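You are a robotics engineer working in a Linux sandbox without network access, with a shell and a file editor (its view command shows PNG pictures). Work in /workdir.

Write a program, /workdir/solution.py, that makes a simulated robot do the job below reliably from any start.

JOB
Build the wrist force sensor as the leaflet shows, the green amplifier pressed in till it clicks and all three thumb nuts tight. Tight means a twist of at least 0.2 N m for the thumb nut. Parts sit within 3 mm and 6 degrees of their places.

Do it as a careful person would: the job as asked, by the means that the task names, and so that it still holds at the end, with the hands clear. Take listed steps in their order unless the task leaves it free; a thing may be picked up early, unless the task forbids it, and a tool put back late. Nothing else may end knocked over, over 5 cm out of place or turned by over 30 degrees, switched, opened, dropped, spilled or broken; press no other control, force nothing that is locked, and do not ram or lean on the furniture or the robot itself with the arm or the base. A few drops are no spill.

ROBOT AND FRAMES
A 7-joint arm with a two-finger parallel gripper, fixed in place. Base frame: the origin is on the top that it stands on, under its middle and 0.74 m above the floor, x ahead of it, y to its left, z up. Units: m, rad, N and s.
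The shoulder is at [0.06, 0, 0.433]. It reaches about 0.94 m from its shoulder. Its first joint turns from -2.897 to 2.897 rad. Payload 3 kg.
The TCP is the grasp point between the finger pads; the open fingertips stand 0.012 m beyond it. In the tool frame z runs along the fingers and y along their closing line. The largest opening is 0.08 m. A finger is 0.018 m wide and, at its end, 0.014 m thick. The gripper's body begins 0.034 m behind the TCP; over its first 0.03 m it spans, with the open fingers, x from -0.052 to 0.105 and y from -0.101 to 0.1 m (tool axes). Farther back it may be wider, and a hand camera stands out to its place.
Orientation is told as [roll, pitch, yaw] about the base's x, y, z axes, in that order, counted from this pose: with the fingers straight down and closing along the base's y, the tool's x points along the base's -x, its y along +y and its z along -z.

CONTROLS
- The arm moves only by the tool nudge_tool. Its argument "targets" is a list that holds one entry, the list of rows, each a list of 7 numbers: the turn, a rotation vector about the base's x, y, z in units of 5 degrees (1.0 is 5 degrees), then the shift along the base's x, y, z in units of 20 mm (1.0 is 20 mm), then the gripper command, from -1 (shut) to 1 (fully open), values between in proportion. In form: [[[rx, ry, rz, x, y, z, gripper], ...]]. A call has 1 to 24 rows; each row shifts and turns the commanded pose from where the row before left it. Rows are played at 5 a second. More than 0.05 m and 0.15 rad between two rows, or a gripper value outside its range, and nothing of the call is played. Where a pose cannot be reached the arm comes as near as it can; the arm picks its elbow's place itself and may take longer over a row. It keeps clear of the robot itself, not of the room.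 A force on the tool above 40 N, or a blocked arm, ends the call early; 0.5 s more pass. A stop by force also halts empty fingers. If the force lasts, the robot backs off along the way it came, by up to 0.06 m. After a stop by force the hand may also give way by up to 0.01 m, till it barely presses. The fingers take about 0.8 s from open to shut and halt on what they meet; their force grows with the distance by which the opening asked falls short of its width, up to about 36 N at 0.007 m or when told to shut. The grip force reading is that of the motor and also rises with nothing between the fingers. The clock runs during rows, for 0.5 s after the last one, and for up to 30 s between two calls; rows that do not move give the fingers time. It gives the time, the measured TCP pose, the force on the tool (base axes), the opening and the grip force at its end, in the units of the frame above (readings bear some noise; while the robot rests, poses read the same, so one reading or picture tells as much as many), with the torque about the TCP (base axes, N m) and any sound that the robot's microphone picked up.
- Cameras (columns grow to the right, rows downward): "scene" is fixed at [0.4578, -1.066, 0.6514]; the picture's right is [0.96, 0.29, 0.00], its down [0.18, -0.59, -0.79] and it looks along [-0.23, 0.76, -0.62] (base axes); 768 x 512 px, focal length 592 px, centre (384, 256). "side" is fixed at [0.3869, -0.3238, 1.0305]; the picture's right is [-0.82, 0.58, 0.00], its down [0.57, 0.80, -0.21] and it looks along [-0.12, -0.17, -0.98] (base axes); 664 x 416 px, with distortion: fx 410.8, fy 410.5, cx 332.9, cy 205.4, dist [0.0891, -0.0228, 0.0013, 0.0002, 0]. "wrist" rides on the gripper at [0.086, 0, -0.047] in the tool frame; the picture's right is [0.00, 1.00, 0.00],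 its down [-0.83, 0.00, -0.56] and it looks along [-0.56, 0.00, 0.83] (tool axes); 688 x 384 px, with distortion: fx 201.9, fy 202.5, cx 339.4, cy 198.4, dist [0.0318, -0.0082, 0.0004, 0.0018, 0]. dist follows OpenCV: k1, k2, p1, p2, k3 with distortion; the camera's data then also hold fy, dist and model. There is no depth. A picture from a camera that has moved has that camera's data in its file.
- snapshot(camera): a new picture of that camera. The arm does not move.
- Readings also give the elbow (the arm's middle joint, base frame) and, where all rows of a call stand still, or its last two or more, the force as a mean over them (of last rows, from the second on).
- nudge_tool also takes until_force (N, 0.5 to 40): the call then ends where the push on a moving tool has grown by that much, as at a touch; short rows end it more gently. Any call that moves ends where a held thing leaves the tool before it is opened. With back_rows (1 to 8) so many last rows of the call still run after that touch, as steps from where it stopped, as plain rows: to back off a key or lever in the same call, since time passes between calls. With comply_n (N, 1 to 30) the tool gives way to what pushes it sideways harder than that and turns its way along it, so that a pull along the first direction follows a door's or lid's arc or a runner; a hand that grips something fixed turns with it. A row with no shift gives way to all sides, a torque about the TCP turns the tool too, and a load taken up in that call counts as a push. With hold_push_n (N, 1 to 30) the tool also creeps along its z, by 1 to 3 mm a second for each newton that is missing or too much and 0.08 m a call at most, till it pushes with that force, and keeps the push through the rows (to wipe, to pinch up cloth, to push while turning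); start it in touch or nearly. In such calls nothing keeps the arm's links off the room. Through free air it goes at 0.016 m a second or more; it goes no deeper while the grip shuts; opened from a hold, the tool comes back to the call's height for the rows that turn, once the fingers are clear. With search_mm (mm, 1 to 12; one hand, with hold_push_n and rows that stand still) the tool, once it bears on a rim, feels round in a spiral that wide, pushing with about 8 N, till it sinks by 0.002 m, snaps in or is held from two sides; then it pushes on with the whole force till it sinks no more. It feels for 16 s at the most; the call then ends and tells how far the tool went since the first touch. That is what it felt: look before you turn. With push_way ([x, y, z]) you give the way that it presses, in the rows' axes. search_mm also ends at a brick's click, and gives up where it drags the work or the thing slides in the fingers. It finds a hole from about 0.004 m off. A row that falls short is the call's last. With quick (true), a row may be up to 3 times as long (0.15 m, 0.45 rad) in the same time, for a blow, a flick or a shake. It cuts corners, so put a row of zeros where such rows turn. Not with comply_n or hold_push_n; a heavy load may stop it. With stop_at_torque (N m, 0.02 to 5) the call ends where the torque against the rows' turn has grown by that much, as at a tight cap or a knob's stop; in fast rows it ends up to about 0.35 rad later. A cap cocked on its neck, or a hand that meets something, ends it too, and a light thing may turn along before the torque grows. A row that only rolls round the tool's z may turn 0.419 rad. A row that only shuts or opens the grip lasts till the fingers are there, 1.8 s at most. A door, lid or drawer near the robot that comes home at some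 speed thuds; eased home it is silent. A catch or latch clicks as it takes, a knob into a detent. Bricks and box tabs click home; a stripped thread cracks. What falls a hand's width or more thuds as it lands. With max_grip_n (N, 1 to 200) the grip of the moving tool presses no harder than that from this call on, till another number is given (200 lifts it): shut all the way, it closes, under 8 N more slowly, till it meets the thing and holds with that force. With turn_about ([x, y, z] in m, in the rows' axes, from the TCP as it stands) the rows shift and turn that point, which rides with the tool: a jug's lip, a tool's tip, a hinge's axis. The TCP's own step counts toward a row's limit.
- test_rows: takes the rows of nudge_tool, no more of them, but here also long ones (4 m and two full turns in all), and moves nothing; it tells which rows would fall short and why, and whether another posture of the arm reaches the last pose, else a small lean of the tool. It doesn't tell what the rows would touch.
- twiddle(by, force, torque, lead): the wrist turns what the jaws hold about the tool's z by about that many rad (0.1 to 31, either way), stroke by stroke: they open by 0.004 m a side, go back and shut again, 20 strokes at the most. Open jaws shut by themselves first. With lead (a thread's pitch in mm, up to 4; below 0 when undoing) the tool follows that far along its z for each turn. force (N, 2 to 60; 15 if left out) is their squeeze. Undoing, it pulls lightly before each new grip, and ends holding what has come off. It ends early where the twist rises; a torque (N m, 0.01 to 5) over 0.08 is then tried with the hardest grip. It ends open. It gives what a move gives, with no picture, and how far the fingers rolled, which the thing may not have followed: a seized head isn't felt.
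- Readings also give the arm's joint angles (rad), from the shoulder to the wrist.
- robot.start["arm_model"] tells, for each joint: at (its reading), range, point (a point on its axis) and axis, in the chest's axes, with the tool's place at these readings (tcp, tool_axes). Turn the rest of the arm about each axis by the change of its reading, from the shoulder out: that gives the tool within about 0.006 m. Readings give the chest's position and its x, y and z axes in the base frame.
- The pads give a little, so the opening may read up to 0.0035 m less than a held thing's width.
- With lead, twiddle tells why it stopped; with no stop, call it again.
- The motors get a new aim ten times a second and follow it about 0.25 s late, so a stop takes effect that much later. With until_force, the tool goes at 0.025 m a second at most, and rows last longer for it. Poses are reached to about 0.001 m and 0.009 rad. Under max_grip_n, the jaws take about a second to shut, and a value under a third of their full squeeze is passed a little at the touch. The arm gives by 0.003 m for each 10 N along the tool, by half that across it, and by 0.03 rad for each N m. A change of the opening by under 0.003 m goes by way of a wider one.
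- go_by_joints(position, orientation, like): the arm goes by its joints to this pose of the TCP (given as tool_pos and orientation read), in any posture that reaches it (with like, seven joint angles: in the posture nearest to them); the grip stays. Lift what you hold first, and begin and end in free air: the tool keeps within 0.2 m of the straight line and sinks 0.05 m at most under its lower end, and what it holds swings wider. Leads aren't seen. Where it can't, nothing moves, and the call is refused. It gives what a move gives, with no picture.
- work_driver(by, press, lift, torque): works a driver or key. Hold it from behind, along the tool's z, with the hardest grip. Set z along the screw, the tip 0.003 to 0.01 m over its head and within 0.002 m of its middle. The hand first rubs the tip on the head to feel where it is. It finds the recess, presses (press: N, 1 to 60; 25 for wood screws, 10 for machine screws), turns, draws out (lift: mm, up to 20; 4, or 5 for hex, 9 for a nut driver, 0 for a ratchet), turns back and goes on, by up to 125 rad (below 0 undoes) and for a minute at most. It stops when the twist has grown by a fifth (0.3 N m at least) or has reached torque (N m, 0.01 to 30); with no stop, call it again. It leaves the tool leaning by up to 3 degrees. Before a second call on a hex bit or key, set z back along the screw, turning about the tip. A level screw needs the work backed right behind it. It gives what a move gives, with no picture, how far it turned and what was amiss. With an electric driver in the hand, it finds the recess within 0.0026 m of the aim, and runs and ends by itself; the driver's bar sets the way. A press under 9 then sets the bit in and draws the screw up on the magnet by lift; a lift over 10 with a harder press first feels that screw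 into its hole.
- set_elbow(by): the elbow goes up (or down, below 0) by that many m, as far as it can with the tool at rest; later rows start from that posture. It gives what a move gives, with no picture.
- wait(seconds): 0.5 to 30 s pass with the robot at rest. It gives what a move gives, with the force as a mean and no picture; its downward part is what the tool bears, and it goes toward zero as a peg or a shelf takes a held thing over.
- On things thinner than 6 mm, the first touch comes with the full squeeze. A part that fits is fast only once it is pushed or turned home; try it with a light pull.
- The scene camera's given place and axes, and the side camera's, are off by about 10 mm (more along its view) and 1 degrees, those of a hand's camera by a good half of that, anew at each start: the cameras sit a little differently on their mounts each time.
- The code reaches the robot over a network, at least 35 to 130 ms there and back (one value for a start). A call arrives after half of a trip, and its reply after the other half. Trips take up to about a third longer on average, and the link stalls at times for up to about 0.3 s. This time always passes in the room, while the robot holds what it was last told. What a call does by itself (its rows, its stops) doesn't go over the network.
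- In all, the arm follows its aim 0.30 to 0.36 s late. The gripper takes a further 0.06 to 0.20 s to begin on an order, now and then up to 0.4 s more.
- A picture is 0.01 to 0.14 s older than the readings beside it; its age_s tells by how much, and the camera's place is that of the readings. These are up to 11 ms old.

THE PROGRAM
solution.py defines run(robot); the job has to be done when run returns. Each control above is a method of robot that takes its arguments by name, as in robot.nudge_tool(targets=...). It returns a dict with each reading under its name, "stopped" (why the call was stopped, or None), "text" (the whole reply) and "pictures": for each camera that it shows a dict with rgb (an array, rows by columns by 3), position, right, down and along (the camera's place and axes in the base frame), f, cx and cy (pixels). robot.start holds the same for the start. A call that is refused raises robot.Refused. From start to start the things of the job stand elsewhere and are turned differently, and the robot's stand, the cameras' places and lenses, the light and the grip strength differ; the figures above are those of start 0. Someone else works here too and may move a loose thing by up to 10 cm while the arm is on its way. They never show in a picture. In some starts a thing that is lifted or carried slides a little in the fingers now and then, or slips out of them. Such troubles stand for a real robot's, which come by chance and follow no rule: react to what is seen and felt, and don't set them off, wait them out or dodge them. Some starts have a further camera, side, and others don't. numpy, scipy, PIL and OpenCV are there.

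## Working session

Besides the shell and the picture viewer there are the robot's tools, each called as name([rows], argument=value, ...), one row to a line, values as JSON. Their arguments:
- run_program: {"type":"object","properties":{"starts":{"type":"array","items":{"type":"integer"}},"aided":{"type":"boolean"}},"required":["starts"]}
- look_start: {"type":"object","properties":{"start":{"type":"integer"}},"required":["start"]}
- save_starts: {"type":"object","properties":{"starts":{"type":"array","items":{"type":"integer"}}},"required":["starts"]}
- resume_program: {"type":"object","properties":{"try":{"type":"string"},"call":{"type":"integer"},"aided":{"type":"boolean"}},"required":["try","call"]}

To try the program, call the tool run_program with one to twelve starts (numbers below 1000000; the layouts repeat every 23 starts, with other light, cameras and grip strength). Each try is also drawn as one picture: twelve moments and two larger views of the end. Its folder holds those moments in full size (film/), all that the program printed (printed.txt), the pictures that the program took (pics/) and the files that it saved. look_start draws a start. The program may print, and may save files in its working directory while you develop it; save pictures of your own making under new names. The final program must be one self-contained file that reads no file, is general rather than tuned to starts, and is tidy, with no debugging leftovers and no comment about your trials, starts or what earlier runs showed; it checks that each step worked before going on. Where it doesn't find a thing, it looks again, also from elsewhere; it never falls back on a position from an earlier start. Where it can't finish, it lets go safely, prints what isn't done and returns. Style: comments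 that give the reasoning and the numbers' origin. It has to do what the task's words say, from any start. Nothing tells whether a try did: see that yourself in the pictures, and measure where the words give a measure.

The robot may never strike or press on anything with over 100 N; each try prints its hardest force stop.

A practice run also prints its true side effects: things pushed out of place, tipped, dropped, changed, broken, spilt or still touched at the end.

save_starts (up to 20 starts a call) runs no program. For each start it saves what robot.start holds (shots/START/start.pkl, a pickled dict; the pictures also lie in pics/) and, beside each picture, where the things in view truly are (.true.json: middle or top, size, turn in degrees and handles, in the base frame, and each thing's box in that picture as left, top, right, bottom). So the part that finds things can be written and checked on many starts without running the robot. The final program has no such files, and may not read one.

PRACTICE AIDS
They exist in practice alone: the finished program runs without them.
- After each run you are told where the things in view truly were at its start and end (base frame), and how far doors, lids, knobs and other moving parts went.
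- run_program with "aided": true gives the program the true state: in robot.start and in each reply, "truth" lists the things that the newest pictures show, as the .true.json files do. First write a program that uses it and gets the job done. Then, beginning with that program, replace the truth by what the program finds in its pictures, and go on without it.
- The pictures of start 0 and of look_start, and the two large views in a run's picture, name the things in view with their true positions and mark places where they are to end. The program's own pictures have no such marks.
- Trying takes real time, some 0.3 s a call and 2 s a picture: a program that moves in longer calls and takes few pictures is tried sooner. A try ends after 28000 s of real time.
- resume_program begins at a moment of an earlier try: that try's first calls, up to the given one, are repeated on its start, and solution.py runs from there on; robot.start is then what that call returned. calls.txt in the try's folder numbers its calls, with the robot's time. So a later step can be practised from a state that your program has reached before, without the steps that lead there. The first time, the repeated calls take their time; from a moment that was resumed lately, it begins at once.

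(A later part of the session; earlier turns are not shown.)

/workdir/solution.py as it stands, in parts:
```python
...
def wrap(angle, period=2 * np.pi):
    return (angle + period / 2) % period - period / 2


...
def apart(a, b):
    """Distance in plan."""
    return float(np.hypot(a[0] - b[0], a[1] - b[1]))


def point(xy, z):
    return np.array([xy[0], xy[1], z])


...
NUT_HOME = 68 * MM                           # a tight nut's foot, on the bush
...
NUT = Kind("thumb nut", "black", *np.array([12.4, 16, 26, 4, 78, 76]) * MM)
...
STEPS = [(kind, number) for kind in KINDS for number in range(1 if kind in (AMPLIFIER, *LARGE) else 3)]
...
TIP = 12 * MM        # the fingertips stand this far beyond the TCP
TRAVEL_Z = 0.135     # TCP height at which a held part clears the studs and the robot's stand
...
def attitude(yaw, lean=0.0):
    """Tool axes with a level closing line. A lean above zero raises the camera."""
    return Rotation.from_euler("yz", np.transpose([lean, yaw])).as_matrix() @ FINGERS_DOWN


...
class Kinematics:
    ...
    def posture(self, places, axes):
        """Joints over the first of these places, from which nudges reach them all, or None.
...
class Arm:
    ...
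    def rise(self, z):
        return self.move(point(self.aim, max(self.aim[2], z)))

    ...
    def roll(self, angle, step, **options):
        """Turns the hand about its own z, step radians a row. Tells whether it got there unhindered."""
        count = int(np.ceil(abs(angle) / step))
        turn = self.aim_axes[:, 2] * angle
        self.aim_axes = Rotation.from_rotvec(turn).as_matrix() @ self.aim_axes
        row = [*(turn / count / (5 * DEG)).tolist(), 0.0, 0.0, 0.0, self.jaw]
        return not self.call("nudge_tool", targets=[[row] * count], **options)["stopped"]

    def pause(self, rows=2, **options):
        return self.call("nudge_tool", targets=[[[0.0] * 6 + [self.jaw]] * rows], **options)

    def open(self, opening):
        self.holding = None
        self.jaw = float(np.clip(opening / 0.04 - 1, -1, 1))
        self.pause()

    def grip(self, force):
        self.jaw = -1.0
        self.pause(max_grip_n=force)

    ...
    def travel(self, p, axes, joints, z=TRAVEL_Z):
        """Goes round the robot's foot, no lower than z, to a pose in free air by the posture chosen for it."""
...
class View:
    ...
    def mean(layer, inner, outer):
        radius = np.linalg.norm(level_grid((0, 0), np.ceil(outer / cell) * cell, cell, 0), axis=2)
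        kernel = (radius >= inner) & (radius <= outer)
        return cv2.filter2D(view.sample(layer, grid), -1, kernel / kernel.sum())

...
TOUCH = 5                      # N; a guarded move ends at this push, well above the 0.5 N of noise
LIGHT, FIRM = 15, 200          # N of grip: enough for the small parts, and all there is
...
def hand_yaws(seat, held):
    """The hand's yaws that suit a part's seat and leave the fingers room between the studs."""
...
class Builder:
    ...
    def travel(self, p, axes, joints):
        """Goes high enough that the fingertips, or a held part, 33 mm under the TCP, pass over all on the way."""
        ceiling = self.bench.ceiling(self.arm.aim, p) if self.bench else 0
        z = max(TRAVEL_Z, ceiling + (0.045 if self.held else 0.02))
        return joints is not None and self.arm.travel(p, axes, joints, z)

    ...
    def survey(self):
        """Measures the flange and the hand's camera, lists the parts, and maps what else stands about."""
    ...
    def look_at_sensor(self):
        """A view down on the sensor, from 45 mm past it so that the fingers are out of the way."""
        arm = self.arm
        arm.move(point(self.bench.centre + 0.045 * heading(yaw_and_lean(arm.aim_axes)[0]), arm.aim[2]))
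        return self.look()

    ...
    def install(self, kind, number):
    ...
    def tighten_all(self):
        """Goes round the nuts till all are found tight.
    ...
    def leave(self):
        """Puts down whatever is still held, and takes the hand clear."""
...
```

```bash
cd /workdir && sed -n 1740,1933p solution.py
```

```text
            arm.settle(entry)
            arm.move(point(arm.aim, tcp[2] - 3 * MM), step=0.002, until_force=TOUCH)
        if not arm.snapped if kind is AMPLIFIER else arm.at[2] > tcp[2] + 1.4 * MM:
            arm.grip(FIRM)
            arm.pause(hold_push_n=20 if kind is AMPLIFIER else 10, search_mm=4)
        if kind is AMPLIFIER:
            return arm.snapped
        # A part may have slid down the fingers by over 3 mm; one that is caught on a rim is 6 mm short.
        return -3 * MM < arm.at[2] - tcp[2] < 4.5 * MM and (kind is not NUT or self.start_thread())

    def stroke(self):
        """Turns the nut as far as the last joint lets it. Gives that angle, or None if the nut has come to a stop."""
        arm = self.arm
        angle = np.clip(arm.kinematics.high[6] - 0.6 - arm.joints[6], 0.1, STROKE)
        return angle if arm.roll(angle, 0.4, stop_at_torque=0.08) else None

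    def start_thread(self):
        """Gives the nut its first turn. Tells whether the thread has caught it, which a light pull shows."""
        arm = self.arm
        arm.grip(LIGHT)
        self.stroke()
        start, z = arm.aim, arm.at[2]
        # The joints stick by 1 mm, which is 3 N, so the pull goes on till the nut holds or has clearly risen.
        for rise in np.arange(1.5, 7) * MM:
            arm.move(point(start, z + rise), step=0.001, still=3)
            caught = arm.force[2] < -2.5
            if caught or arm.at[2] > z + 2.5 * MM:
                break
        arm.move(start)
        return caught

    def grip_nut(self, force):
        self.arm.grip(force)
        if self.arm.width < NUT.width - 4 * MM:
            raise Dropped

    def regrip(self, p, force):
        """Opens, turns the hand back, and takes the nut again with the TCP at p."""
        arm = self.arm
        arm.open(NUT.width + 5 * MM)
        arm.roll(arm.kinematics.low[6] + 0.9 - arm.joints[6], 0.4)
        arm.move(p, attitude(yaw_and_lean(arm.aim_axes)[0]))
        self.grip_nut(force)

    def run_down(self):
        """Runs the held nut down its stud, stroke by stroke. Tells whether it has come to a stop."""
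        arm = self.arm
        axis, z = arm.at[:2], arm.at[2]
        lowest = NUT_HOME + NUT.height / 2 + self.held.middle[2]
        for _ in range(20):   # it is 6.5 turns from the stud's tip to the bush
            self.regrip(point(axis, max(z, lowest)), LIGHT)
            angle = self.stroke()
            if angle is None:
                return True
            z -= angle / (2 * np.pi) * PITCH * MM
            axis = (axis + arm.at[:2]) / 2   # while they grip, the fingers are drawn to the nut's axis
        return False

    def is_home(self, seat):
        """Feels a part's top with the shut fingers, where no slip can mislead. If it is down, so is all under it."""
        arm = self.arm
        top = point(seat.xy, TOPS[seat.kind] + TIP)
        arm.open(0)
        arm.move(top + 10 * MM * UP, step=0.005, until_force=TOUCH)
        arm.move(top - 3 * MM * UP, step=0.002, until_force=TOUCH)
        height = arm.at[2] - top[2]
        arm.rise(TRAVEL_Z)
        return abs(height) < 2 * MM

    def attempt(self, kind, number):
        """One go at a step. Tells whether the part is in the sensor; if not, it is on the list again."""
        arm, bench, seat = self.arm, self.bench, self.bench.seat(kind, number)
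        seated = [part for part in bench.parts if part.kind is kind and sits(part, seat)]
        if seated and kind is not NUT and (kind is not AMPLIFIER or arm.snapped):
            bench.parts.remove(seated[0])
            bench.fitted.append((kind, number))
            return True
        found = self.approach(*self.choose(kind, hand_yaws(seat, None)[0] if kind is NUT else seat.yaw))
        if not found:
            return False
        part, grasp = found
        if grasp.stroke is not None:
            self.rake(part, grasp)
            return False
        if not self.take(part, grasp):
            return False
        on_stud = kind is NUT and part in seated
        if not part.stands and not on_stud:   # it has to be stood up first
            self.seek(part.kind, self.put_down().xy)
            return False
        if part.stands and (grasp.lean != 0 or part.kind is not kind):   # it goes where the hand can be upright
            part = self.put_down()
            bench.parts.append(standing(part.kind, part.xy, part.yaw))
            return False
        if not (self.start_thread() if on_stud else self.insert(seat)):
            part = self.put_down()
            self.follow_flange()
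            # Another one may have fallen into the seat, or lain there and been pushed.
            bench.parts = [other for other in bench.parts if other.kind is not kind or apart(other.xy, seat.xy) > 0.03]
            self.seek(kind, part.xy)
            if bench.short_of(kind):
                self.seek(kind, seat.xy)
            return False
        down = kind is not NUT or self.run_down()
        self.let_go()
        down = down and (kind not in TOPS or self.is_home(seat))
        view = self.look_at_sensor()
        if not down or kind is not NUT and Evidence([view], kind).likeness(seat) <= 0:
            self.seek(kind, seat.xy)
            return False
        bench.fitted.append((kind, number))
        if bench.better_place([view]):
            self.follow_flange()
        return True

    def install(self, kind, number):
        for _ in range(ATTEMPTS):
            try:
                if self.attempt(kind, number):
                    return
            except Dropped:
                lost = self.held.kind
                self.let_go()
                self.seek(lost, self.arm.at[:2])
        raise Trouble(f"the {kind.name} would not go in")

    # ------------------------------------------------------------ tightening

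    def twist(self, torque):
        """Turns the gripped nut slowly, by two of its twelve flats. Tells whether it has resisted with this torque."""
        arm = self.arm
        if arm.joints[6] > arm.kinematics.high[6] - 1.7:
            self.regrip(arm.at, FIRM)
        # The stop counts from the torque at the start, and a grip that is not square on the flats has one.
        arm.roll(1.1, 0.05, stop_at_torque=max(torque - arm.reading["torque"][2], 0.05))
        return "torque" in (arm.reading["stopped"] or "") or arm.reading["torque"][2] > torque

    def tighten(self, number):
        """Tightens a nut that is on its stud. Tells whether it has withstood the twist asked from the first.

        Then it is turned on for a margin. A weak grip slips before that, having driven the nut as far as it can.
        """
        arm, seat = self.arm, self.bench.seat(NUT, number)
        tcp, axes = point(seat.xy, NUT_HOME + NUT.grip + TIP), attitude(hand_yaws(seat, None)[0])
        above, twists = point(tcp, TRAVEL_Z), None
        arm.open(NUT.width + 10 * MM)
        if (self.travel(above, axes, arm.kinematics.posture((above, tcp), axes))
                and arm.move(tcp, step=0.005, until_force=TOUCH)):
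            with suppress(Dropped):
                self.grip_nut(FIRM)
                twists = next((count for count in range(12) if self.twist(TIGHT + 0.03)), None)
                if not self.twist(TIGHT + 0.15):
                    self.twist(TIGHT + 0.15)
        self.let_go()
        if twists is None or self.bench.better_place([self.look_at_sensor()]):
            self.follow_flange()
        return twists == 0

    def tighten_all(self):
        """Goes round the nuts till all are found tight.

        The plate rocks on the cells, so each nut eases the one before it, by up to half of that one's
        twist at first and by much less in each further lap. Hence there are three laps at least.
        """
        for lap in range(6):
            if all([self.tighten(number) for number in range(3)]) and lap >= 2:
                return
        raise Trouble("the thumb nuts have not shown the twist asked")

    def leave(self):
        """Puts down whatever is still held, and takes the hand clear."""
        arm = self.arm
        with suppress(Trouble, Dropped):
            if self.held:
                self.put_down()
        with suppress(Dropped):
            if arm.holding:   # there is no better place for it than right here
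                arm.move(point(arm.aim, 0), step=0.005, until_force=TOUCH)
        if self.held:
            self.let_go()
        arm.withdraw(0.2)


def run(robot):
    builder = Builder(robot)
    try:
        builder.survey()
        for step in STEPS:
            builder.install(*step)
        builder.tighten_all()
    except (Trouble, robot.Refused) as trouble:
        left = STEPS[len(builder.bench.fitted) if builder.bench else 0:]
        print(f"Not done, as {trouble}:", *(f"{kind.name} {number + 1}," for kind, number in left), "tightening.")
    builder.leave()
```

```bash
cd /workdir && cat mk.sh; cat final.sh; ls src; cat src/*dev* 2>/dev/null | head -220; ls *.py | tail -30
```

```text
cd /workdir; cat src/*.py dev.py > solution.py
python - "$1" <<'P'
import pickle,sys
S={i:pickle.load(open(f'/workdir/shots/{i}/start.pkl','rb'))['tool_pos'] for i in range(23)}
open('/workdir/solution.py','a').write(open('/workdir/inject.py').read().replace('__STARTS__',repr(S)).replace('__INJECT__',sys.argv[1] or '{}'))
P
python -m py_compile solution.py
cd /workdir; cat src/*.py | grep -v '#DEV$' > solution.py; python -m py_compile solution.py
python - <<'P'
import ast,re,collections
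s=open('/workdir/solution.py').read(); t=ast.parse(s)
for i,l in enumerate(s.split('\n'),1):
    if len(l)>120 or l!=l.rstrip(): print('line',i,len(l),l[:60])
use=collections.Counter()
for n in ast.walk(t):
    if isinstance(n,ast.Name) and isinstance(n.ctx,ast.Load): use[n.id]+=1
    if isinstance(n,ast.Attribute) and isinstance(n.ctx,ast.Load): use[n.attr]+=1
for n in ast.walk(t):
    names=[]
    if isinstance(n,(ast.FunctionDef,ast.ClassDef)): names=[n.name]
    if isinstance(n,ast.Name) and isinstance(n.ctx,ast.Store): names=[n.id]
    if isinstance(n,ast.Attribute) and isinstance(n.ctx,ast.Store): names=[n.attr]
    if isinstance(n,(ast.Import,ast.ImportFrom)): names=[a.asname or a.name for a in n.names]
    for x in names:
        if not use[x] and x not in('_','__init__','run'): print('unused',x,n.lineno)
for f in ast.walk(t):
    if isinstance(f,ast.FunctionDef):
        loads={n.id for n in ast.walk(f) if isinstance(n,ast.Name) and isinstance(n.ctx,ast.Load)}
        for x in {n.id for n in ast.walk(f) if isinstance(n,ast.Name) and isinstance(n.ctx,ast.Store)}|{a.arg for a in f.args.args}:
            if x not in loads and x not in('_','self'): print('unused local',x,f.name)
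print(len(s.split('\n')),'lines', re.findall(r'\bP\(|truth|open\(["\']|DEV',s))
P
10_head.py
15_parts.py
20_arm.py
30_view.py
35_fit.py
40_find.py
45_stray.py
50_bench.py
60_plan.py
70_build.py
t51.py
t52.py
t53.py
t54.py
t55.py
t56.py
t6.py
t60.py
t61.py
t62.py
t63.py
t64.py
t65.py
t66.py
t67.py
t68.py
t69.py
t7.py
t70.py
t71.py
t72.py
t73.py
t74.py
t75.py
t76.py
t77.py
t78.py
t8.py
t9.py
tilts.py
```

View /workdir/runs/038_start254/film.png

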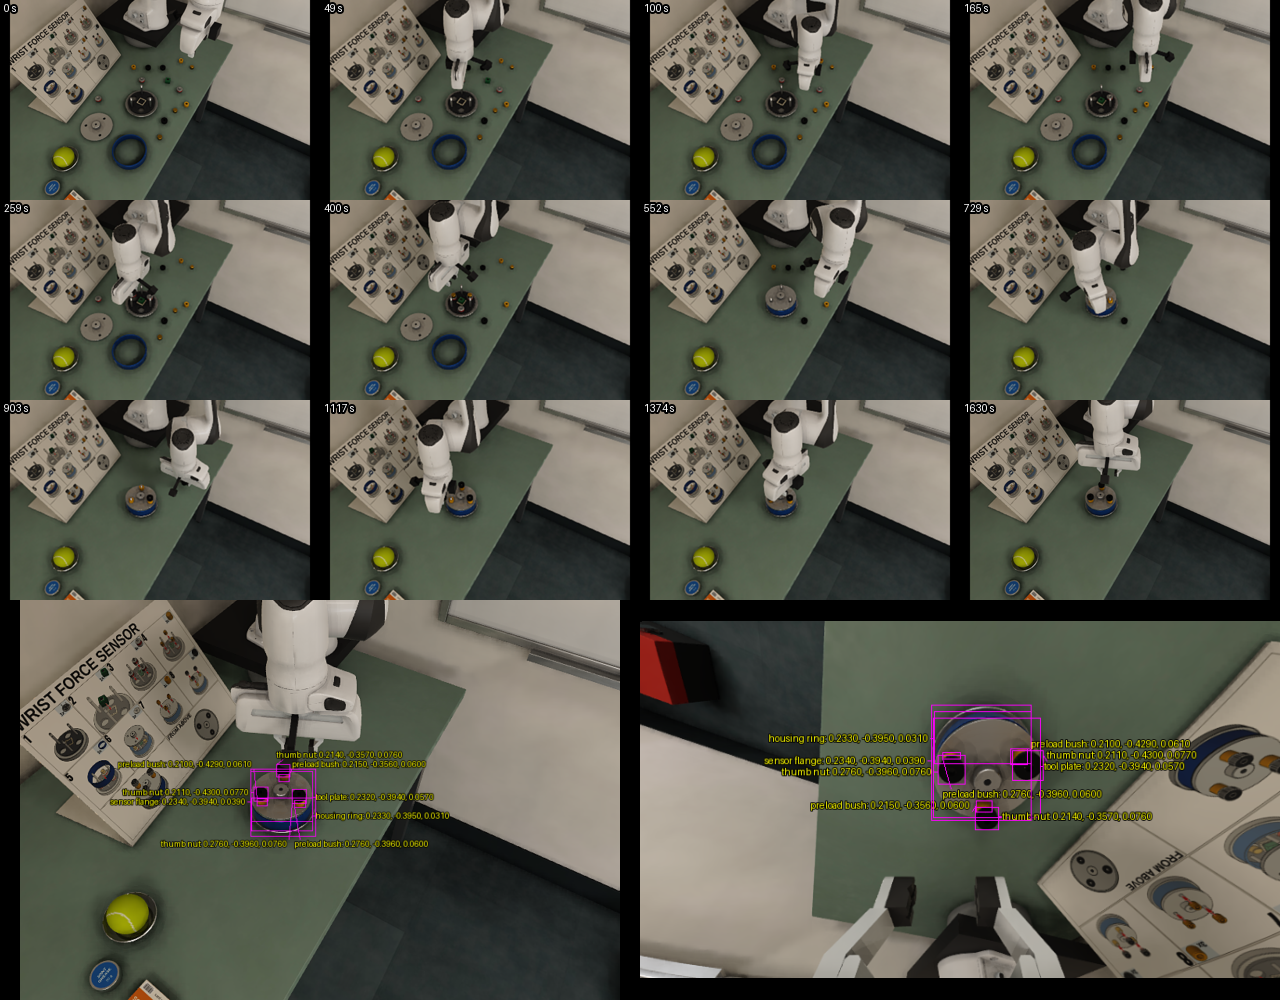

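```bash
cd /workdir && cat dev.py | head -120; sed -n '/^class Arm/,/^# ------/p' solution.py | head -260; grep -n "def hand_yaws" -A14 solution.py; grep -n "def attitude" -A8 solution.py; grep -nE "^(TIP|TRAVEL_Z|TOUCH|FIRM|LIGHT|TIGHT)|LIGHT, FIRM" solution.py
```

```text
# ---- DEV
import pickle as _pk, time as _time
_T0 = _time.time()
_OUT = open('out.txt', 'w')
def P(*x): print(*x, file=_OUT, flush=True)
_STD = ('time','tool_pos','orientation','ft_force','torque','gripper_width','finger_force','joint angles','elbow','chest position','chest axes',"joints allow a turn about the tool's z of",'stops so far','mean force')
class _Rec:
    def __init__(s, robot): s._r = robot; s.start = robot.start; s.Refused = robot.Refused; s.log = []; s.f = open('calls.pkl', 'wb'); _pk.dump(robot.start, s.f); s.n = 0
    def __getattr__(s, name):
        fn = getattr(s._r, name)
        def call(**kw):
            s.n += 1
            try: r = fn(**kw)
            except s.Refused as e:
                P(' #%d' % s.n, name, 'REFUSED', e); _pk.dump((name, kw, e.args), s.f); raise
            _pk.dump((name, kw, r), s.f); s.f.flush()
            if name == 'snapshot': s.last_snap = r
            if r.get('time', 0) > CAPTIME: raise RuntimeError('dev time cap')
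            if 'tool_pos' in r:
                ex = [l for l in r['text'].split('\n') if l.split(':')[0] not in _STD and 'changed by as much' not in l]
                P(' #%d' % s.n, name[:5], r['time'], '(%d)' % (_time.time() - _T0), np.round(np.array(r['tool_pos']) * 1000, 1).tolist(), np.round(np.degrees(r['orientation']), 1).tolist(), 'F', r.get('mean force', r['ft_force']), 'w', round(r['gripper_width'] * 1000, 1), 'q', np.round(r['joint angles'], 1).tolist(), 'STOP' if r['stopped'] else '', *ex)
            elif name != 'snapshot': P(' #%d' % s.n, name, r['text'])
            else: P(' #%d' % s.n, 'snap', kw['camera'])
            return r
        return call

NAMES={'amplifier module':AMPLIFIER,'load cell':CELL,'load cap':CAP,'housing ring':RING,'tool plate':PLATE,'preload bush':BUSH,'thumb nut':NUT}
def things(r):
    T=r.get('truth') or []
    return T['things'] if isinstance(T,dict) else T
def truth_of(B, part):
    c=[t for t in things(B.robot.last_snap) if NAMES.get(t['name']) is part.kind]
    if c:
        t=min(c,key=lambda t:np.linalg.norm(np.array(t['centre'])-part.middle)); P('RES truth',t['centre'],'tilt',t['tilt'],'yaw',t['yaw'],'found',np.round(part.middle,4),round(part.tilt/DEG))
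def nut_yaws(B):
    T=things(B.arm.reading); out=[]
    for n in range(3):
        c=[t['yaw'] for t in T if t['name']=='thumb nut' and apart(t['centre'],B.bench.seat(NUT,n).xy)<0.015]
        out.append(c[0] if c else None)
    return out,[(t['centre'][:2],t['yaw']) for t in T if t['name']=='sensor flange']
def twist_check(B):
    if (NUT,2) not in B.bench.fitted or not TWISTCHECK: return
    a=B.arm
    for n in range(3):
        seat=B.bench.seat(NUT,n); ax=attitude(polar(seat.xy)[1]+1); tcp=point(seat.xy,NUT_HOME+NUT.grip+TIP); up=point(tcp,TRAVEL_Z)
        a.open(0.034); B.travel(up,ax,a.kinematics.posture((up,tcp),ax)); a.move(tcp,step=0.005,until_force=TOUCH); a.grip(FIRM); out=[]
        for _ in range(12):
            a.roll(0.02,0.02); out.append(a.reading['torque'][2])
            if abs(a.reading['torque'][2])>0.36: break
        P('RES static twist',n,out); a.open(0.034); a.rise(TRAVEL_Z)
TWISTCHECK=False
CAPTIME=3300
class Arm:
    """Keeps the commanded pose (aim), as the rows of a nudge count from it."""

    def __init__(self, robot):
        self.robot = robot
        self.kinematics = Kinematics(robot.start)
        self.reading = robot.start
        self.aim, self.aim_axes = self.at, self.axes
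        self.jaw = 1.0
        self.holding = None   # the width of what the fingers hold
        self.snapped = False

    @property
    def at(self):
        return np.array(self.reading["tool_pos"])

    @property
    def axes(self):
        return Rotation.from_euler("xyz", self.reading["orientation"]).as_matrix() @ FINGERS_DOWN

    @property
    def joints(self):
        return np.array(self.reading["joint angles"])

    @property
    def width(self):
        return self.reading["gripper_width"]

    @property
    def force(self):
        return np.array(self.reading.get("mean force", self.reading["ft_force"]))

    def call(self, control, **arguments):
        self.reading = getattr(self.robot, control)(**arguments)
        text = self.reading["text"]
        self.snapped |= any("heard" in line and ("snap" in line or "click" in line) for line in text.splitlines())
        if self.reading["stopped"] or "out of reach" in text or "hold_push_n" in arguments:
            self.aim, self.aim_axes = self.at, self.axes
        if self.holding and ("left the tool" in text or self.width < 0.4 * self.holding):
            self.holding = None
            raise Dropped
        return self.reading

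    def follow(self, poses, step=0.025, still=0, **options):
        """Goes straight from pose to pose, step metres a row. Tells whether it got there unhindered."""
        rows, last, last_axes = [], self.aim, self.aim_axes
        for p, axes in poses:
            shift, turn = p - last, Rotation.from_matrix(axes @ last_axes.T).as_rotvec()
            count = int(np.ceil(max(np.linalg.norm(shift) / step, np.linalg.norm(turn) / 0.13) - 0.004))
            if count:
                rows += [[*(turn / count / (5 * DEG)).tolist(), *(shift / count / 0.02).tolist(), self.jaw]] * count
                last, last_axes = p, axes
        rows += [[0.0] * 6 + [self.jaw]] * still
        for first in range(0, len(rows), 24):
            reply = self.call("nudge_tool", targets=[rows[first:first + 24]], **options)
            if reply["stopped"] or "out of reach" in reply["text"]:
                return False
        self.aim, self.aim_axes = last, last_axes
        return True

    def move(self, p, axes=None, **options):
        start, start_axes = self.aim, self.aim_axes
        if self.follow([(p, start_axes if axes is None else axes)], **options):
            return True
        if axes is None and "on the row's line" in self.reading["text"]:   # a touch leaves the aim on that line
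            way = (p - start) / np.linalg.norm(p - start)
            self.aim, self.aim_axes = start + way * ((self.at - start) @ way), start_axes
        return False

    def shift(self, by, **options):
        return self.move(self.aim + by, **options)

    def rise(self, z):
        return self.move(point(self.aim, max(self.aim[2], z)))

    def settle(self, p):
        """The joints stick, and leave the tool up to 1 mm off its aim: aim off until it is there."""
        for _ in range(4):
            if apart(p, self.at) < 0.45 * MM or np.linalg.norm(self.force) > 4:
                break
            self.shift(0.6 * point(p - self.at, 0).clip(-2 * MM, 2 * MM), still=1)

    def roll(self, angle, step, **options):
        """Turns the hand about its own z, step radians a row. Tells whether it got there unhindered."""
        count = int(np.ceil(abs(angle) / step))
        turn = self.aim_axes[:, 2] * angle
        self.aim_axes = Rotation.from_rotvec(turn).as_matrix() @ self.aim_axes
        row = [*(turn / count / (5 * DEG)).tolist(), 0.0, 0.0, 0.0, self.jaw]
        return not self.call("nudge_tool", targets=[[row] * count], **options)["stopped"]

    def pause(self, rows=2, **options):
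        return self.call("nudge_tool", targets=[[[0.0] * 6 + [self.jaw]] * rows], **options)

    def open(self, opening):
        self.holding = None
        self.jaw = float(np.clip(opening / 0.04 - 1, -1, 1))
        self.pause()

    def grip(self, force):
        self.jaw = -1.0
        self.pause(max_grip_n=force)

    def go(self, joints):
        """One move by the joints. Tells whether the robot has agreed to it."""
        p, axes, *_ = self.kinematics.forward(joints)
        orientation = Rotation.from_matrix(axes @ FINGERS_DOWN).as_euler("xyz")
        try:
            self.call("go_by_joints", position=p.tolist(), orientation=orientation.tolist(), like=joints.tolist())
        except self.robot.Refused:
            return False
        if not self.reading["stopped"]:
            self.aim, self.aim_axes = p, axes
        return True

    def swing(self, joints):
        """Goes to this posture, keeping its height. Where a long leg is refused, shorter ones may do."""
        for _ in range(12 * (joints is not None)):
            made = next((share for leg, share in self.kinematics.legs(self.joints, joints) if self.go(leg)), None)
            if made is None or self.reading["stopped"]:
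                break
            if made == 1:
                return True
        return False

    def unroll(self):
        """Brings the arm into the plain posture. Where that fails, it tries higher up and farther out."""
        for reach in GATE + np.array([0, 0.03, 0.06]):
            if not rolled(self.joints) or self.swing(self.kinematics.unrolled(self.joints, reach)):
                return True
            self.rise(TRAVEL_Z)
        return False

    def withdraw(self, z):
        """Rises to z, and goes out to the gate in the plain posture. A rolled one cannot rise far."""
        return self.rise(TRAVEL_Z) and self.unroll() and self.move(gate(point(self.aim, max(z, self.aim[2]))))

    def travel(self, p, axes, joints, z=TRAVEL_Z):
        """Goes round the robot's foot, no lower than z, to a pose in free air by the posture chosen for it."""
        plain = self.kinematics.unrolled(joints) if rolled(joints) else joints
        if plain is None:
            return False
        place, turn, *_ = self.kinematics.forward(plain)
        z = max(z, place[2], self.aim[2])
        stages = [self.kinematics.solve(point(place, z), turn, plain)] if z > place[2] + 10 * MM else []
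        stages += [plain, joints] if rolled(joints) else [plain]
        return self.withdraw(z) and all(map(self.swing, stages)) and self.move(p, axes)


# ---------------------------------------------------------------- pictures
1462:def hand_yaws(seat, held):
1463-    """The hand's yaws that suit a part's seat and leave the fingers room between the studs."""
1464-    if seat.kind is RING:   # the inner finger goes down between a stud and a cell
1465-        return seat.yaw + np.add.outer(THIRDS, (-28 * DEG, 28 * DEG)).ravel() + np.copysign(90 * DEG, held.middle[1])
1466-    if seat.kind is PLATE:
1467-        return seat.yaw + THIRDS - held.moved(np.zeros(3), FINGERS_DOWN).yaw
1468-    if seat.kind is NUT:    # any will do, but these leave the last joint a long first stroke
1469-        return polar(seat.xy)[1] + np.array([2.2, 1.6])
1470-    return seat.yaw + np.array([0, np.pi])
1471-
1472-
1473-def sits(part, seat):
1474-    """Whether a located part is in its seat. One that is caught on the way in is 4 mm too high at least."""
1475-    near = apart(part.xy, seat.xy) < (6 if seat.kind is NUT else 3) * MM
1476-    return near and part.tilt < 20 * DEG and part.middle[2] < seat.middle[2] + 2.5 * MM
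218:def attitude(yaw, lean=0.0):
219-    """Tool axes with a level closing line. A lean above zero raises the camera."""
220-    return Rotation.from_euler("yz", np.transpose([lean, yaw])).as_matrix() @ FINGERS_DOWN
221-
222-
223-def yaw_and_lean(axes):
224-    yaw = np.arctan2(-axes[0, 1], axes[1, 1])
225-    return np.array([yaw, np.arctan2(-axes[:2, 2] @ heading(yaw), -axes[2, 2])])
226-
212:TIP = 12 * MM        # the fingertips stand this far beyond the TCP
213:TRAVEL_Z = 0.135     # TCP height at which a held part clears the studs and the robot's stand
1449:TOUCH = 5                      # N; a guarded move ends at this push, well above the 0.5 N of noise
1450:LIGHT, FIRM = 15, 200          # N of grip: enough for the small parts, and all there is
1451:TIGHT = 0.2                    # N m, as the task asks; the wrist reads it to about 0.03
```

```bash
cd /workdir && cat > probe.py <<'E'
import numpy as np
def run(robot):
    S = {'r': robot.wait(seconds=0.5), 'jaw': -0.1}
    def nudge(rows, **kw):
        S['r'] = robot.nudge_tool(targets=[rows], **kw); return S['r']
    def move(p, step=0.02, **kw):
        d = np.array(p) - np.array(S['r']['tool_pos']); n = max(1, int(np.ceil(np.linalg.norm(d) / step)))
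        return nudge([[0, 0, 0, *(d / n / 0.02).tolist(), S['jaw']]] * n, **kw)
    def truth():
        out = {}
        for cam in ('scene', 'wrist'):
            T = robot.snapshot(camera=cam).get('truth') or []
            T = T['things'] if isinstance(T, dict) else T
            for t in T:
                if t['name'] in ('thumb nut', 'sensor flange'): out[(t['name'], tuple(t['centre']))] = t
        return sorted(out.values(), key=lambda t: (t['name'], t['centre'][1]))
    home = S['r']['tool_pos']; print('home', home, S['r']['orientation'], S['r']['joint angles'])
    T = truth(); print('before', [(t['name'], t['centre'], t['yaw']) for t in T])
    for t in [t for t in T if t['name'] == 'thumb nut']:
        x, y, _ = t['centre']
        S['jaw'] = -0.1; nudge([[0] * 6 + [S['jaw']]] * 2)
        move([x, y, 0.135]); move([x, y, 0.084], step=0.005, until_force=5)
        S['jaw'] = -1; r = nudge([[0] * 6 + [-1]] * 3, max_grip_n=200); y0 = r['orientation'][2]
        log = [(0, r['torque'][2])]
        for _ in range(40):
            r = nudge([[0, 0, -0.015 / np.radians(5), 0, 0, 0, -1]])
            log.append((round(np.degrees(r['orientation'][2] - y0), 1), r['torque'][2]))
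            if len(log) > 2 and min(log[-1][1], log[-2][1]) >= 0.21: break
        print('nut', t['centre'], 'grip', r['finger_force'], 'twist', log)
        S['jaw'] = -0.1; nudge([[0] * 6 + [S['jaw']]] * 2); move([x, y, 0.135])
    move(home)
    print('after', [(t['name'], t['centre'], t['yaw']) for t in truth()])
E
cp probe.py solution.py
```

```text
(no output)
```

resume_program(try="038_start254", call=892, aided=true)

```text
start 254: the program ran to its end; ended at 1721 s after 91 calls; force stops 4, the hardest at 40 N; side effects: none; picture: runs/039_start254/film.png
truly, at the start (base frame, m): load cell middle [0.069, -0.466, 0.013], turned 131.0 degrees; load cap middle [0.374, -0.488, 0.006], turned 167.0 degrees; preload bush middle [0.091, -0.239, 0.008], turned 160.0 degrees; load cell middle [0.168, -0.288, 0.013], turned -89.0 degrees; load cap middle [0.368, -0.353, 0.006], turned -90.0 degrees; preload bush middle [0.395, -0.305, 0.008], turned 157.0 degrees; load cell middle [0.336, -0.252, 0.013], turned 56.0 degrees; load cap middle [0.323, -0.099, 0.006], turned 138.0 degrees; preload bush middle [0.261, -0.09, 0.008], turned 166.0 degrees; housing ring middle [0.313, -0.593, 0.015], turned 76.0 degrees; tool plate middle [0.143, -0.569, 0.011], turned 175.0 degrees; amplifier module middle [0.267, -0.23, 0.008], turned 17.0 degrees; thumb nut middle [0.151, -0.208, 0.008], turned -142.0 degrees; thumb nut middle [0.355, -0.419, 0.008], turned -135.0 degrees; thumb nut middle [0.209, -0.174, 0.008], turned 60.0 degrees; sensor flange middle [0.235, -0.395, 0.039], turned 90.0 degrees
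truly, at the end (base frame, m): load cell middle [0.252, -0.428, 0.028], turned -142.0 degrees; load cap middle [0.198, -0.393, 0.04], turned 150.0 degrees; preload bush middle [0.217, -0.356, 0.06], turned 154.0 degrees; load cell middle [0.255, -0.363, 0.028], turned -93.0 degrees; load cap middle [0.256, -0.363, 0.04], turned -94.0 degrees; preload bush middle [0.278, -0.396, 0.06], turned 154.0 degrees; load cell middle [0.198, -0.393, 0.029], turned 17.0 degrees; load cap middle [0.252, -0.428, 0.04], turned 136.0 degrees; preload bush middle [0.213, -0.428, 0.061], turned 19.0 degrees; housing ring middle [0.235, -0.395, 0.031], turned 73.0 degrees; tool plate middle [0.234, -0.394, 0.057], turned -153.0 degrees; amplifier module middle [0.235, -0.394, 0.03], turned -3.0 degrees; thumb nut middle [0.216, -0.356, 0.076], turned 134.0 degrees; thumb nut middle [0.277, -0.396, 0.076], turned 28.0 degrees; thumb nut middle [0.146, -0.475, 0.008], turned -163.0 degrees; sensor flange middle [0.235, -0.394, 0.039], turned 87.0 degrees
home [0.2703, -0.3786, 0.201] [0.0, -0.002, 1.984] [-1.063, 0.141, -0.002, 2.62, 0.0, 0.38, -3.049]
before [('sensor flange', [0.235, -0.394, 0.039], 86.0), ('thumb nut', [0.146, -0.475, 0.008], -163.0), ('thumb nut', [0.277, -0.397, 0.076], 27.0), ('thumb nut', [0.217, -0.357, 0.076], 137.0)]
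nut [0.146, -0.475, 0.008] grip 19.0 twist [(0, 0.02), (np.float64(-1.0), 0.01), (np.float64(-1.5), 0.0), (np.float64(-2.5), -0.01), (np.float64(-3.5), 0.0), (np.float64(-4.3), 0.03), (np.float64(-4.9), 0.02), (np.float64(-5.9), 0.03), (np.float64(-6.9), 0.0), (np.float64(-7.7), -0.01), (np.float64(-8.3), 0.04), (np.float64(-9.4), 0.04), (np.float64(-10.4), 0.01), (np.float64(-10.9), 0.03), (np.float64(-11.9), -0.02), (np.float64(-13.0), -0.04), (np.float64(-13.8), -0.02), (np.float64(-14.3), 0.01), (np.float64(-15.4), 0.02), (np.float64(-16.3), 0.01), (np.float64(-17.2), -0.02), (np.float64(-18.0), 0.0), (np.float64(-18.7), 0.02), (np.float64(-19.8), -0.04), (np.float64(-20.7), 0.0), (np.float64(-21.1), 0.0), (np.float64(-22.2), -0.02), (np.float64(-23.3), -0.03), (np.float64(-24.1), -0.01), (np.float64(-25.0), 0.0), (np.float64(-25.4), 0.0), (np.float64(-26.5), -0.01), (np.float64(-27.6), -0.01), (np.float64(-28.4), -0.04), (np.float64(-28.9), 0.0), (np.float64(-30.0), 0.03), (np.float64(-31.0), -0.01), (np.float64(-31.9), 0.01), (np.float64(-32.8), 0.0), (np.float64(-33.3), 0.03), (np.float64(-34.3), -0.02)]
nut [0.277, -0.397, 0.076] grip 25.8 twist [(0, -0.08), (np.float64(-0.5), -0.06), (np.float64(-1.6), 0.03), (np.float64(-2.6), 0.04), (np.float64(-3.4), -0.05), (np.float64(-4.3), 0.05), (np.float64(-4.9), 0.04), (np.float64(-5.8), 0.09), (np.float64(-6.4), 0.14), (np.float64(-7.4), 0.12), (np.float64(-8.3), 0.23), (np.float64(-8.9), 0.24)]
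nut [0.217, -0.357, 0.076] grip 26.8 twist [(0, 0.01), (np.float64(-0.9), 0.1), (np.float64(-1.9), 0.02), (np.float64(-2.5), 0.01), (np.float64(-3.5), 0.03), (np.float64(-4.2), -0.02), (np.float64(-5.1), 0.02), (np.float64(-5.8), 0.08), (np.float64(-6.5), 0.12), (np.float64(-7.2), 0.04), (np.float64(-8.4), 0.15), (np.float64(-9.2), 0.12), (np.float64(-9.9), 0.16), (np.float64(-10.9), 0.2), (np.float64(-11.6), 0.2), (np.float64(-12.3), 0.22), (np.float64(-13.5), 0.29)]
after [('sensor flange', [0.235, -0.394, 0.039], 87.0), ('thumb nut', [0.146, -0.475, 0.008], -163.0), ('thumb nut', [0.277, -0.396, 0.076], 28.0), ('thumb nut', [0.216, -0.356, 0.076], 134.0)]
```

```bash
cd /workdir && cp final_v3.py solution.py && cmp solution.py runs/038_start254/solution.py && echo restored; cat $(ls -d runs/* | tail -1)/printed.txt
```

```text
restored
home [0.2703, -0.3786, 0.201] [0.0, -0.002, 1.984] [-1.063, 0.141, -0.002, 2.62, 0.0, 0.38, -3.049]
before [('sensor flange', [0.235, -0.394, 0.039], 86.0), ('thumb nut', [0.146, -0.475, 0.008], -163.0), ('thumb nut', [0.277, -0.397, 0.076], 27.0), ('thumb nut', [0.217, -0.357, 0.076], 137.0)]
nut [0.146, -0.475, 0.008] grip 19.0 twist [(0, 0.02), (np.float64(-1.0), 0.01), (np.float64(-1.5), 0.0), (np.float64(-2.5), -0.01), (np.float64(-3.5), 0.0), (np.float64(-4.3), 0.03), (np.float64(-4.9), 0.02), (np.float64(-5.9), 0.03), (np.float64(-6.9), 0.0), (np.float64(-7.7), -0.01), (np.float64(-8.3), 0.04), (np.float64(-9.4), 0.04), (np.float64(-10.4), 0.01), (np.float64(-10.9), 0.03), (np.float64(-11.9), -0.02), (np.float64(-13.0), -0.04), (np.float64(-13.8), -0.02), (np.float64(-14.3), 0.01), (np.float64(-15.4), 0.02), (np.float64(-16.3), 0.01), (np.float64(-17.2), -0.02), (np.float64(-18.0), 0.0), (np.float64(-18.7), 0.02), (np.float64(-19.8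), -0.04), (np.float64(-20.7), 0.0), (np.float64(-21.1), 0.0), (np.float64(-22.2), -0.02), (np.float64(-23.3), -0.03), (np.float64(-24.1), -0.01), (np.float64(-25.0), 0.0), (np.float64(-25.4), 0.0), (np.float64(-26.5), -0.01), (np.float64(-27.6), -0.01), (np.float64(-28.4), -0.04), (np.float64(-28.9), 0.0), (np.float64(-30.0), 0.03), (np.float64(-31.0), -0.01), (np.float64(-31.9), 0.01), (np.float64(-32.8), 0.0), (np.float64(-33.3), 0.03), (np.float64(-34.3), -0.02)]
nut [0.277, -0.397, 0.076] grip 25.8 twist [(0, -0.08), (np.float64(-0.5), -0.06), (np.float64(-1.6), 0.03), (np.float64(-2.6), 0.04), (np.float64(-3.4), -0.05), (np.float64(-4.3), 0.05), (np.float64(-4.9), 0.04), (np.float64(-5.8), 0.09), (np.float64(-6.4), 0.14), (np.float64(-7.4), 0.12), (np.float64(-8.3), 0.23), (np.float64(-8.9), 0.24)]
nut [0.217, -0.357, 0.076] grip 26.8 twist [(0, 0.01), (np.float64(-0.9), 0.1), (np.float64(-1.9), 0.02), (np.float64(-2.5), 0.01), (np.float64(-3.5), 0.03), (np.float64(-4.2), -0.02), (np.float64(-5.1), 0.02), (np.float64(-5.8), 0.08), (np.float64(-6.5), 0.12), (np.float64(-7.2), 0.04), (np.float64(-8.4), 0.15), (np.float64(-9.2), 0.12), (np.float64(-9.9), 0.16), (np.float64(-10.9), 0.2), (np.float64(-11.6), 0.2), (np.float64(-12.3), 0.22), (np.float64(-13.5), 0.29)]
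after [('sensor flange', [0.235, -0.394, 0.039], 87.0), ('thumb nut', [0.146, -0.475, 0.008], -163.0), ('thumb nut', [0.277, -0.396, 0.076], 28.0), ('thumb nut', [0.216, -0.356, 0.076], 134.0)]
```

View /workdir/runs/039_start254/film.png

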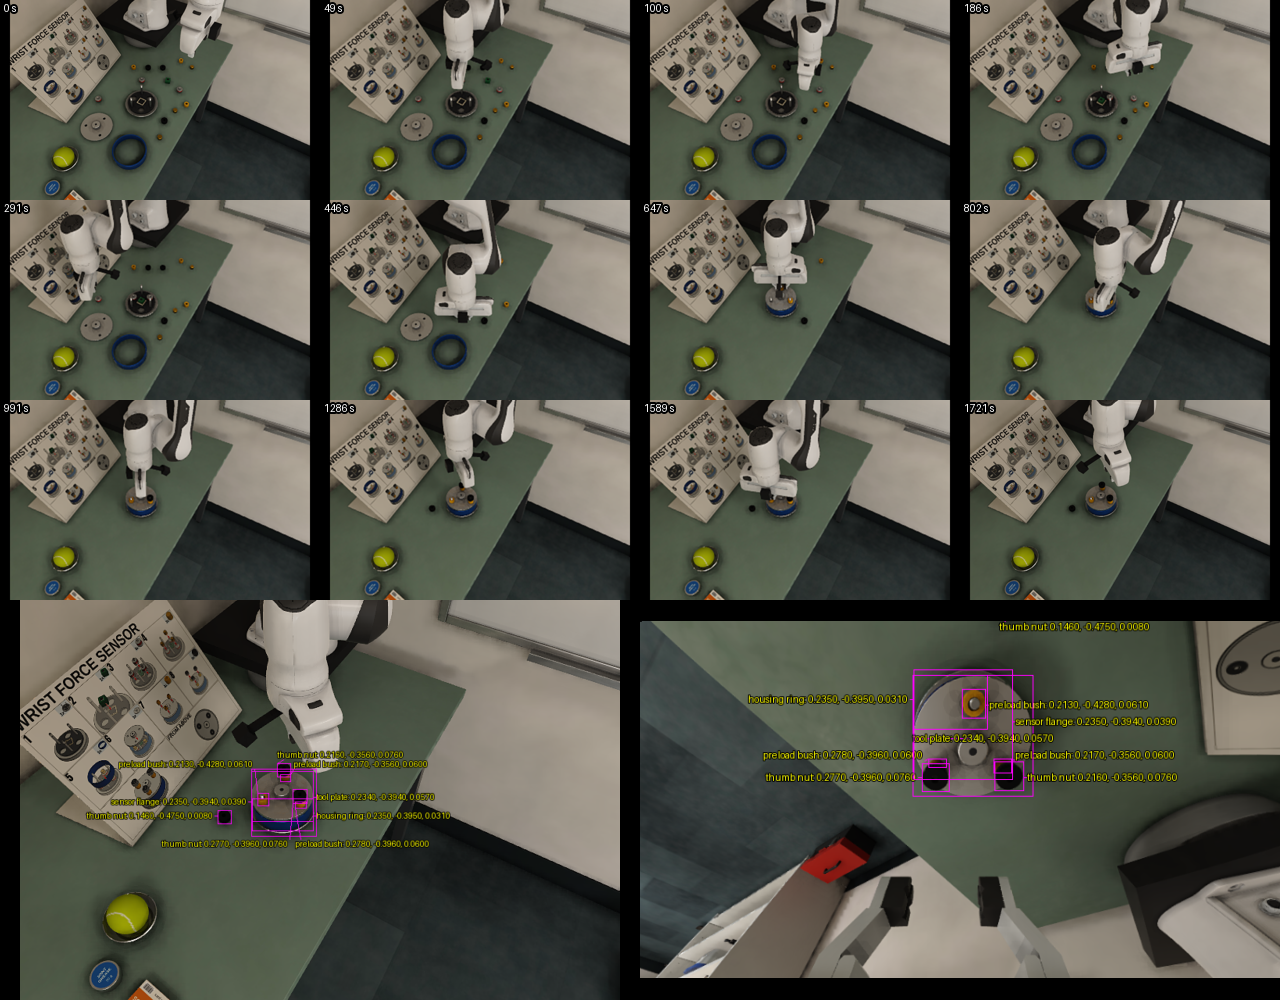

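```bash
cd /workdir && ls runs/039_start254 runs/039_start254/film; wc -l runs/039_start254/calls.txt runs/038_start254/calls.txt; paste runs/038_start254/calls.txt runs/039_start254/calls.txt | awk 'NR<6 || NR%40==0' | cut -c1-160; grep -vE "^[0-9]+ [0-9.]+ s [a-z_]+$" runs/039_start254/calls.txt | head; cat t75.py
```

```text
runs/039_start254:
calls.txt
film
film.png
pics
printed.txt
solution.py

runs/039_start254/film:
00_0s.png
01_49s.png
02_100s.png
03_186s.png
04_291s.png
05_446s.png
06_647s.png
07_802s.png
08_991s.png
09_1286s.png
10_1589s.png
11_1721s.png
  983 runs/039_start254/calls.txt
  892 runs/038_start254/calls.txt
 1875 total
1 0.9 s nudge_tool	1 0.9 s nudge_tool
2 5.2 s go_by_joints	2 5.2 s go_by_joints
3 6.3 s wait	3 6.3 s wait
4 6.4 s snapshot	4 6.4 s snapshot
5 9.2 s go_by_joints	5 9.2 s go_by_joints
40 56.4 s nudge_tool	40 56.4 s nudge_tool
80 116.6 s snapshot	80 116.6 s snapshot
120 181.8 s wait	120 181.8 s wait
160 242.5 s nudge_tool	160 242.5 s nudge_tool
200 307.7 s nudge_tool	200 307.7 s nudge_tool
240 375.3 s nudge_tool	240 375.3 s nudge_tool
280 451.9 s nudge_tool	280 451.9 s nudge_tool
320 513.3 s nudge_tool	320 513.3 s nudge_tool
360 582.3 s nudge_tool	360 582.3 s nudge_tool
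400 653.4 s go_by_joints	400 653.2 s go_by_joints
440 738.8 s go_by_joints	440 729.9 s go_by_joints
480 812.1 s nudge_tool	480 805.5 s nudge_tool
520 887.3 s wait	520 883.0 s wait
560 957.4 s nudge_tool	560 952.4 s nudge_tool
600 1030.7 s nudge_tool	600 1031.6 s nudge_tool
640 1102.4 s nudge_tool	640 1103.0 s nudge_tool
680 1179.9 s nudge_tool	680 1180.4 s nudge_tool
720 1260.2 s wait	720 1255.3 s wait
760 1355.5 s nudge_tool	760 1348.7 s nudge_tool
800 1435.6 s wait	800 1432.1 s wait
840 1527.3 s nudge_tool	840 1521.0 s nudge_tool
880 1611.2 s go_by_joints	880 1602.9 s go_by_joints
	920 1651.2 s nudge_tool
	960 1695.6 s nudge_tool
from lib import *
ims=[]
for run in sys.argv[1:]:
    F=pics(run); c=np.array(FLT[int(run.split('start')[1])%23]) if int(run.split('start')[1])%23!=22 else np.array([.185,-.395])
    T=[(int(l.split()[0]),float(l.split()[1])) for l in open(f'runs/{run}/calls.txt') if 'snapshot' in l]
    out=[]; best=None
    for (k,f),(n,t) in zip(F.items(),T):
        v=pview(f); d=apart(v.tcp,c)
        out.append(f"{n}@{t:.0f}{'S' if d<0.06 else ''}{'H' if v.tcp[2]>0.25 else ''}")
        if d<0.06:
            g=v.sample(v.green>0.12,level_grid(c,0.014,0.002,0.036)).mean()
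            if g>0.15: best=v
    print(run,' '.join(out[8:]))
    im=crop(best,point(c,0.04),110,1.5,1.3); cv2.putText(im,run[-3:],(5,20),0,0.7,(0,0,255),2); ims.append(im)
while len(ims)%4: ims.append(ims[0]*0)
cv2.imwrite('v/a.png',np.vstack([np.hstack(ims[i:i+4]) for i in range(0,len(ims),4)]))
```

```bash
cd /workdir && grep -n "def look_at_sensor" -A22 final_v3.py; grep -n "def let_go" -A12 final_v3.py; cat > probe_tail.py <<'E'


# ---- practice only: measures the nuts after the program has finished
class _Log:
    def __init__(s, robot): s._r = robot; s.start = robot.start; s.Refused = robot.Refused; s.n = 0
    def __getattr__(s, name):
        fn = getattr(s._r, name)
        def call(**kw):
            s.n += 1
            r = fn(**kw)
            text = r.get('text', '')
            if 'left the tool' in text or 'thud' in text:
                print('event', s.n, r.get('time'), r.get('tool_pos'), 'left' * ('left the tool' in text), 'thud' * ('thud' in text))
            return r
        return call


def _turns(B):
    B.look_at_sensor()
    out = {}
    for cam in ('scene', 'wrist'):
        T = B.arm.robot.snapshot(camera=cam).get('truth') or []
        for t in (T['things'] if isinstance(T, dict) else T):
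            if t['name'] == 'sensor flange': out['f'] = t['yaw']
            for n in range(3):
                if t['name'] == 'thumb nut' and apart(t['centre'], B.bench.seat(NUT, n).xy) < 0.015: out[n] = t['yaw']
    return out


def _probe(B):
    a = B.arm
    before = _turns(B); held = []
    for n in range(3):
        seat = B.bench.seat(NUT, n); ax = attitude(hand_yaws(seat, None)[0])
        tcp = point(seat.xy, NUT_HOME + NUT.grip + TIP); up = point(tcp, TRAVEL_Z)
        a.open(0.036); B.travel(up, ax, a.kinematics.posture((up, tcp), ax)); a.move(tcp, step=0.005, until_force=TOUCH)
        a.grip(FIRM); best = 0
        for _ in range(50):
            a.roll(0.012, 0.012); t = a.reading['torque'][2]
            if t > 0.15:
                t = np.mean([a.pause(1)['torque'][2] for _ in range(4)]); best = max(best, t)
                if t >= 0.2: break
        held.append(round(float(best), 3)); grip = a.reading['finger_force']
        a.open(0.036); a.rise(TRAVEL_Z)
    after = _turns(B)
    print('PROBE grip', grip, 'twist applied', held, 'nut turned against flange',
          [float(wrap(after[n] - before[n] - after['f'] + before['f'], 360)) for n in range(3)])


def run(robot):
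    builder = Builder(_Log(robot))
    done = False
    try:
        builder.survey()
        for step in STEPS:
            builder.install(*step)
        builder.tighten_all()
        done = True
    except (Trouble, robot.Refused) as trouble:
        print("Not done, as", trouble)
    builder.leave()
    print('ended', builder.arm.reading['time'], 'click', builder.arm.snapped)
    if done:
        try: _probe(builder)
        except Exception as e: print('probe failed', repr(e))
        builder.leave()
E
cat final_v3.py probe_tail.py > solution.py && python -m py_compile solution.py && echo ok
```

```text
1578:    def look_at_sensor(self):
1579-        """A view down on the sensor, from 45 mm past it so that the fingers are out of the way."""
1580-        arm = self.arm
1581-        arm.move(point(self.bench.centre + 0.045 * heading(yaw_and_lean(arm.aim_axes)[0]), arm.aim[2]))
1582-        return self.look()
1583-
1584-    def follow_flange(self):
1585-        """The flange stands loose, so it is measured anew, from all sides, whenever its place is in doubt."""
1586-        bench = self.bench
1587-        views = self.look_round(bench.centre, TRAVEL_Z)
1588-        if len(views) > 1:
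1589-            rough = bench.rough_centre(views)
1590-            if apart(rough, bench.centre) > 0.02:
1591-                views += self.look_round(rough, TRAVEL_Z)
1592-            bench.centre, bench.yaw = bench.better_place(views) or (bench.centre, bench.yaw)
1593-
1594-    # ------------------------------------------------------------ taking, carrying and putting down
1595-
1596-    def choose(self, kind, yaw):
1597-        """The next part of this kind and its grasp, or else a neighbour that leaves the fingers no room there.
1598-
1599-        One that has fallen comes first, as it may be in the way.
1600-        """
1674:    def let_go(self):
1675-        arm = self.arm
1676-        self.held = None
1677-        arm.open(arm.width + 7 * MM)
1678-        arm.move(point(arm.aim, max(arm.aim[2] + 0.03, TRAVEL_Z)), step=0.015)
1679-
1680-    def lift(self):
1681-        """Draws the held part clear along the fingers, the way they came, and brings the arm into its plain posture."""
1682-        arm, kinematics, kind = self.arm, self.arm.kinematics, self.held.kind
1683-        clear = arm.aim + arm.aim_axes[:, 2] / arm.aim_axes[2, 2] * (RING.height + margin_for(kind))
1684-        limit = TOUCH * (1 + (kind in LARGE))   # the plate weighs 2 N; 6 N at a stud would tip the sensor
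1685-        # A mere rub ends a pull too. What ends four of them is held fast, and is not to be forced.
1686-        if all(not arm.move(clear, step=0.005, until_force=limit) and arm.reading["stopped"] for _ in range(4)):
ok
```

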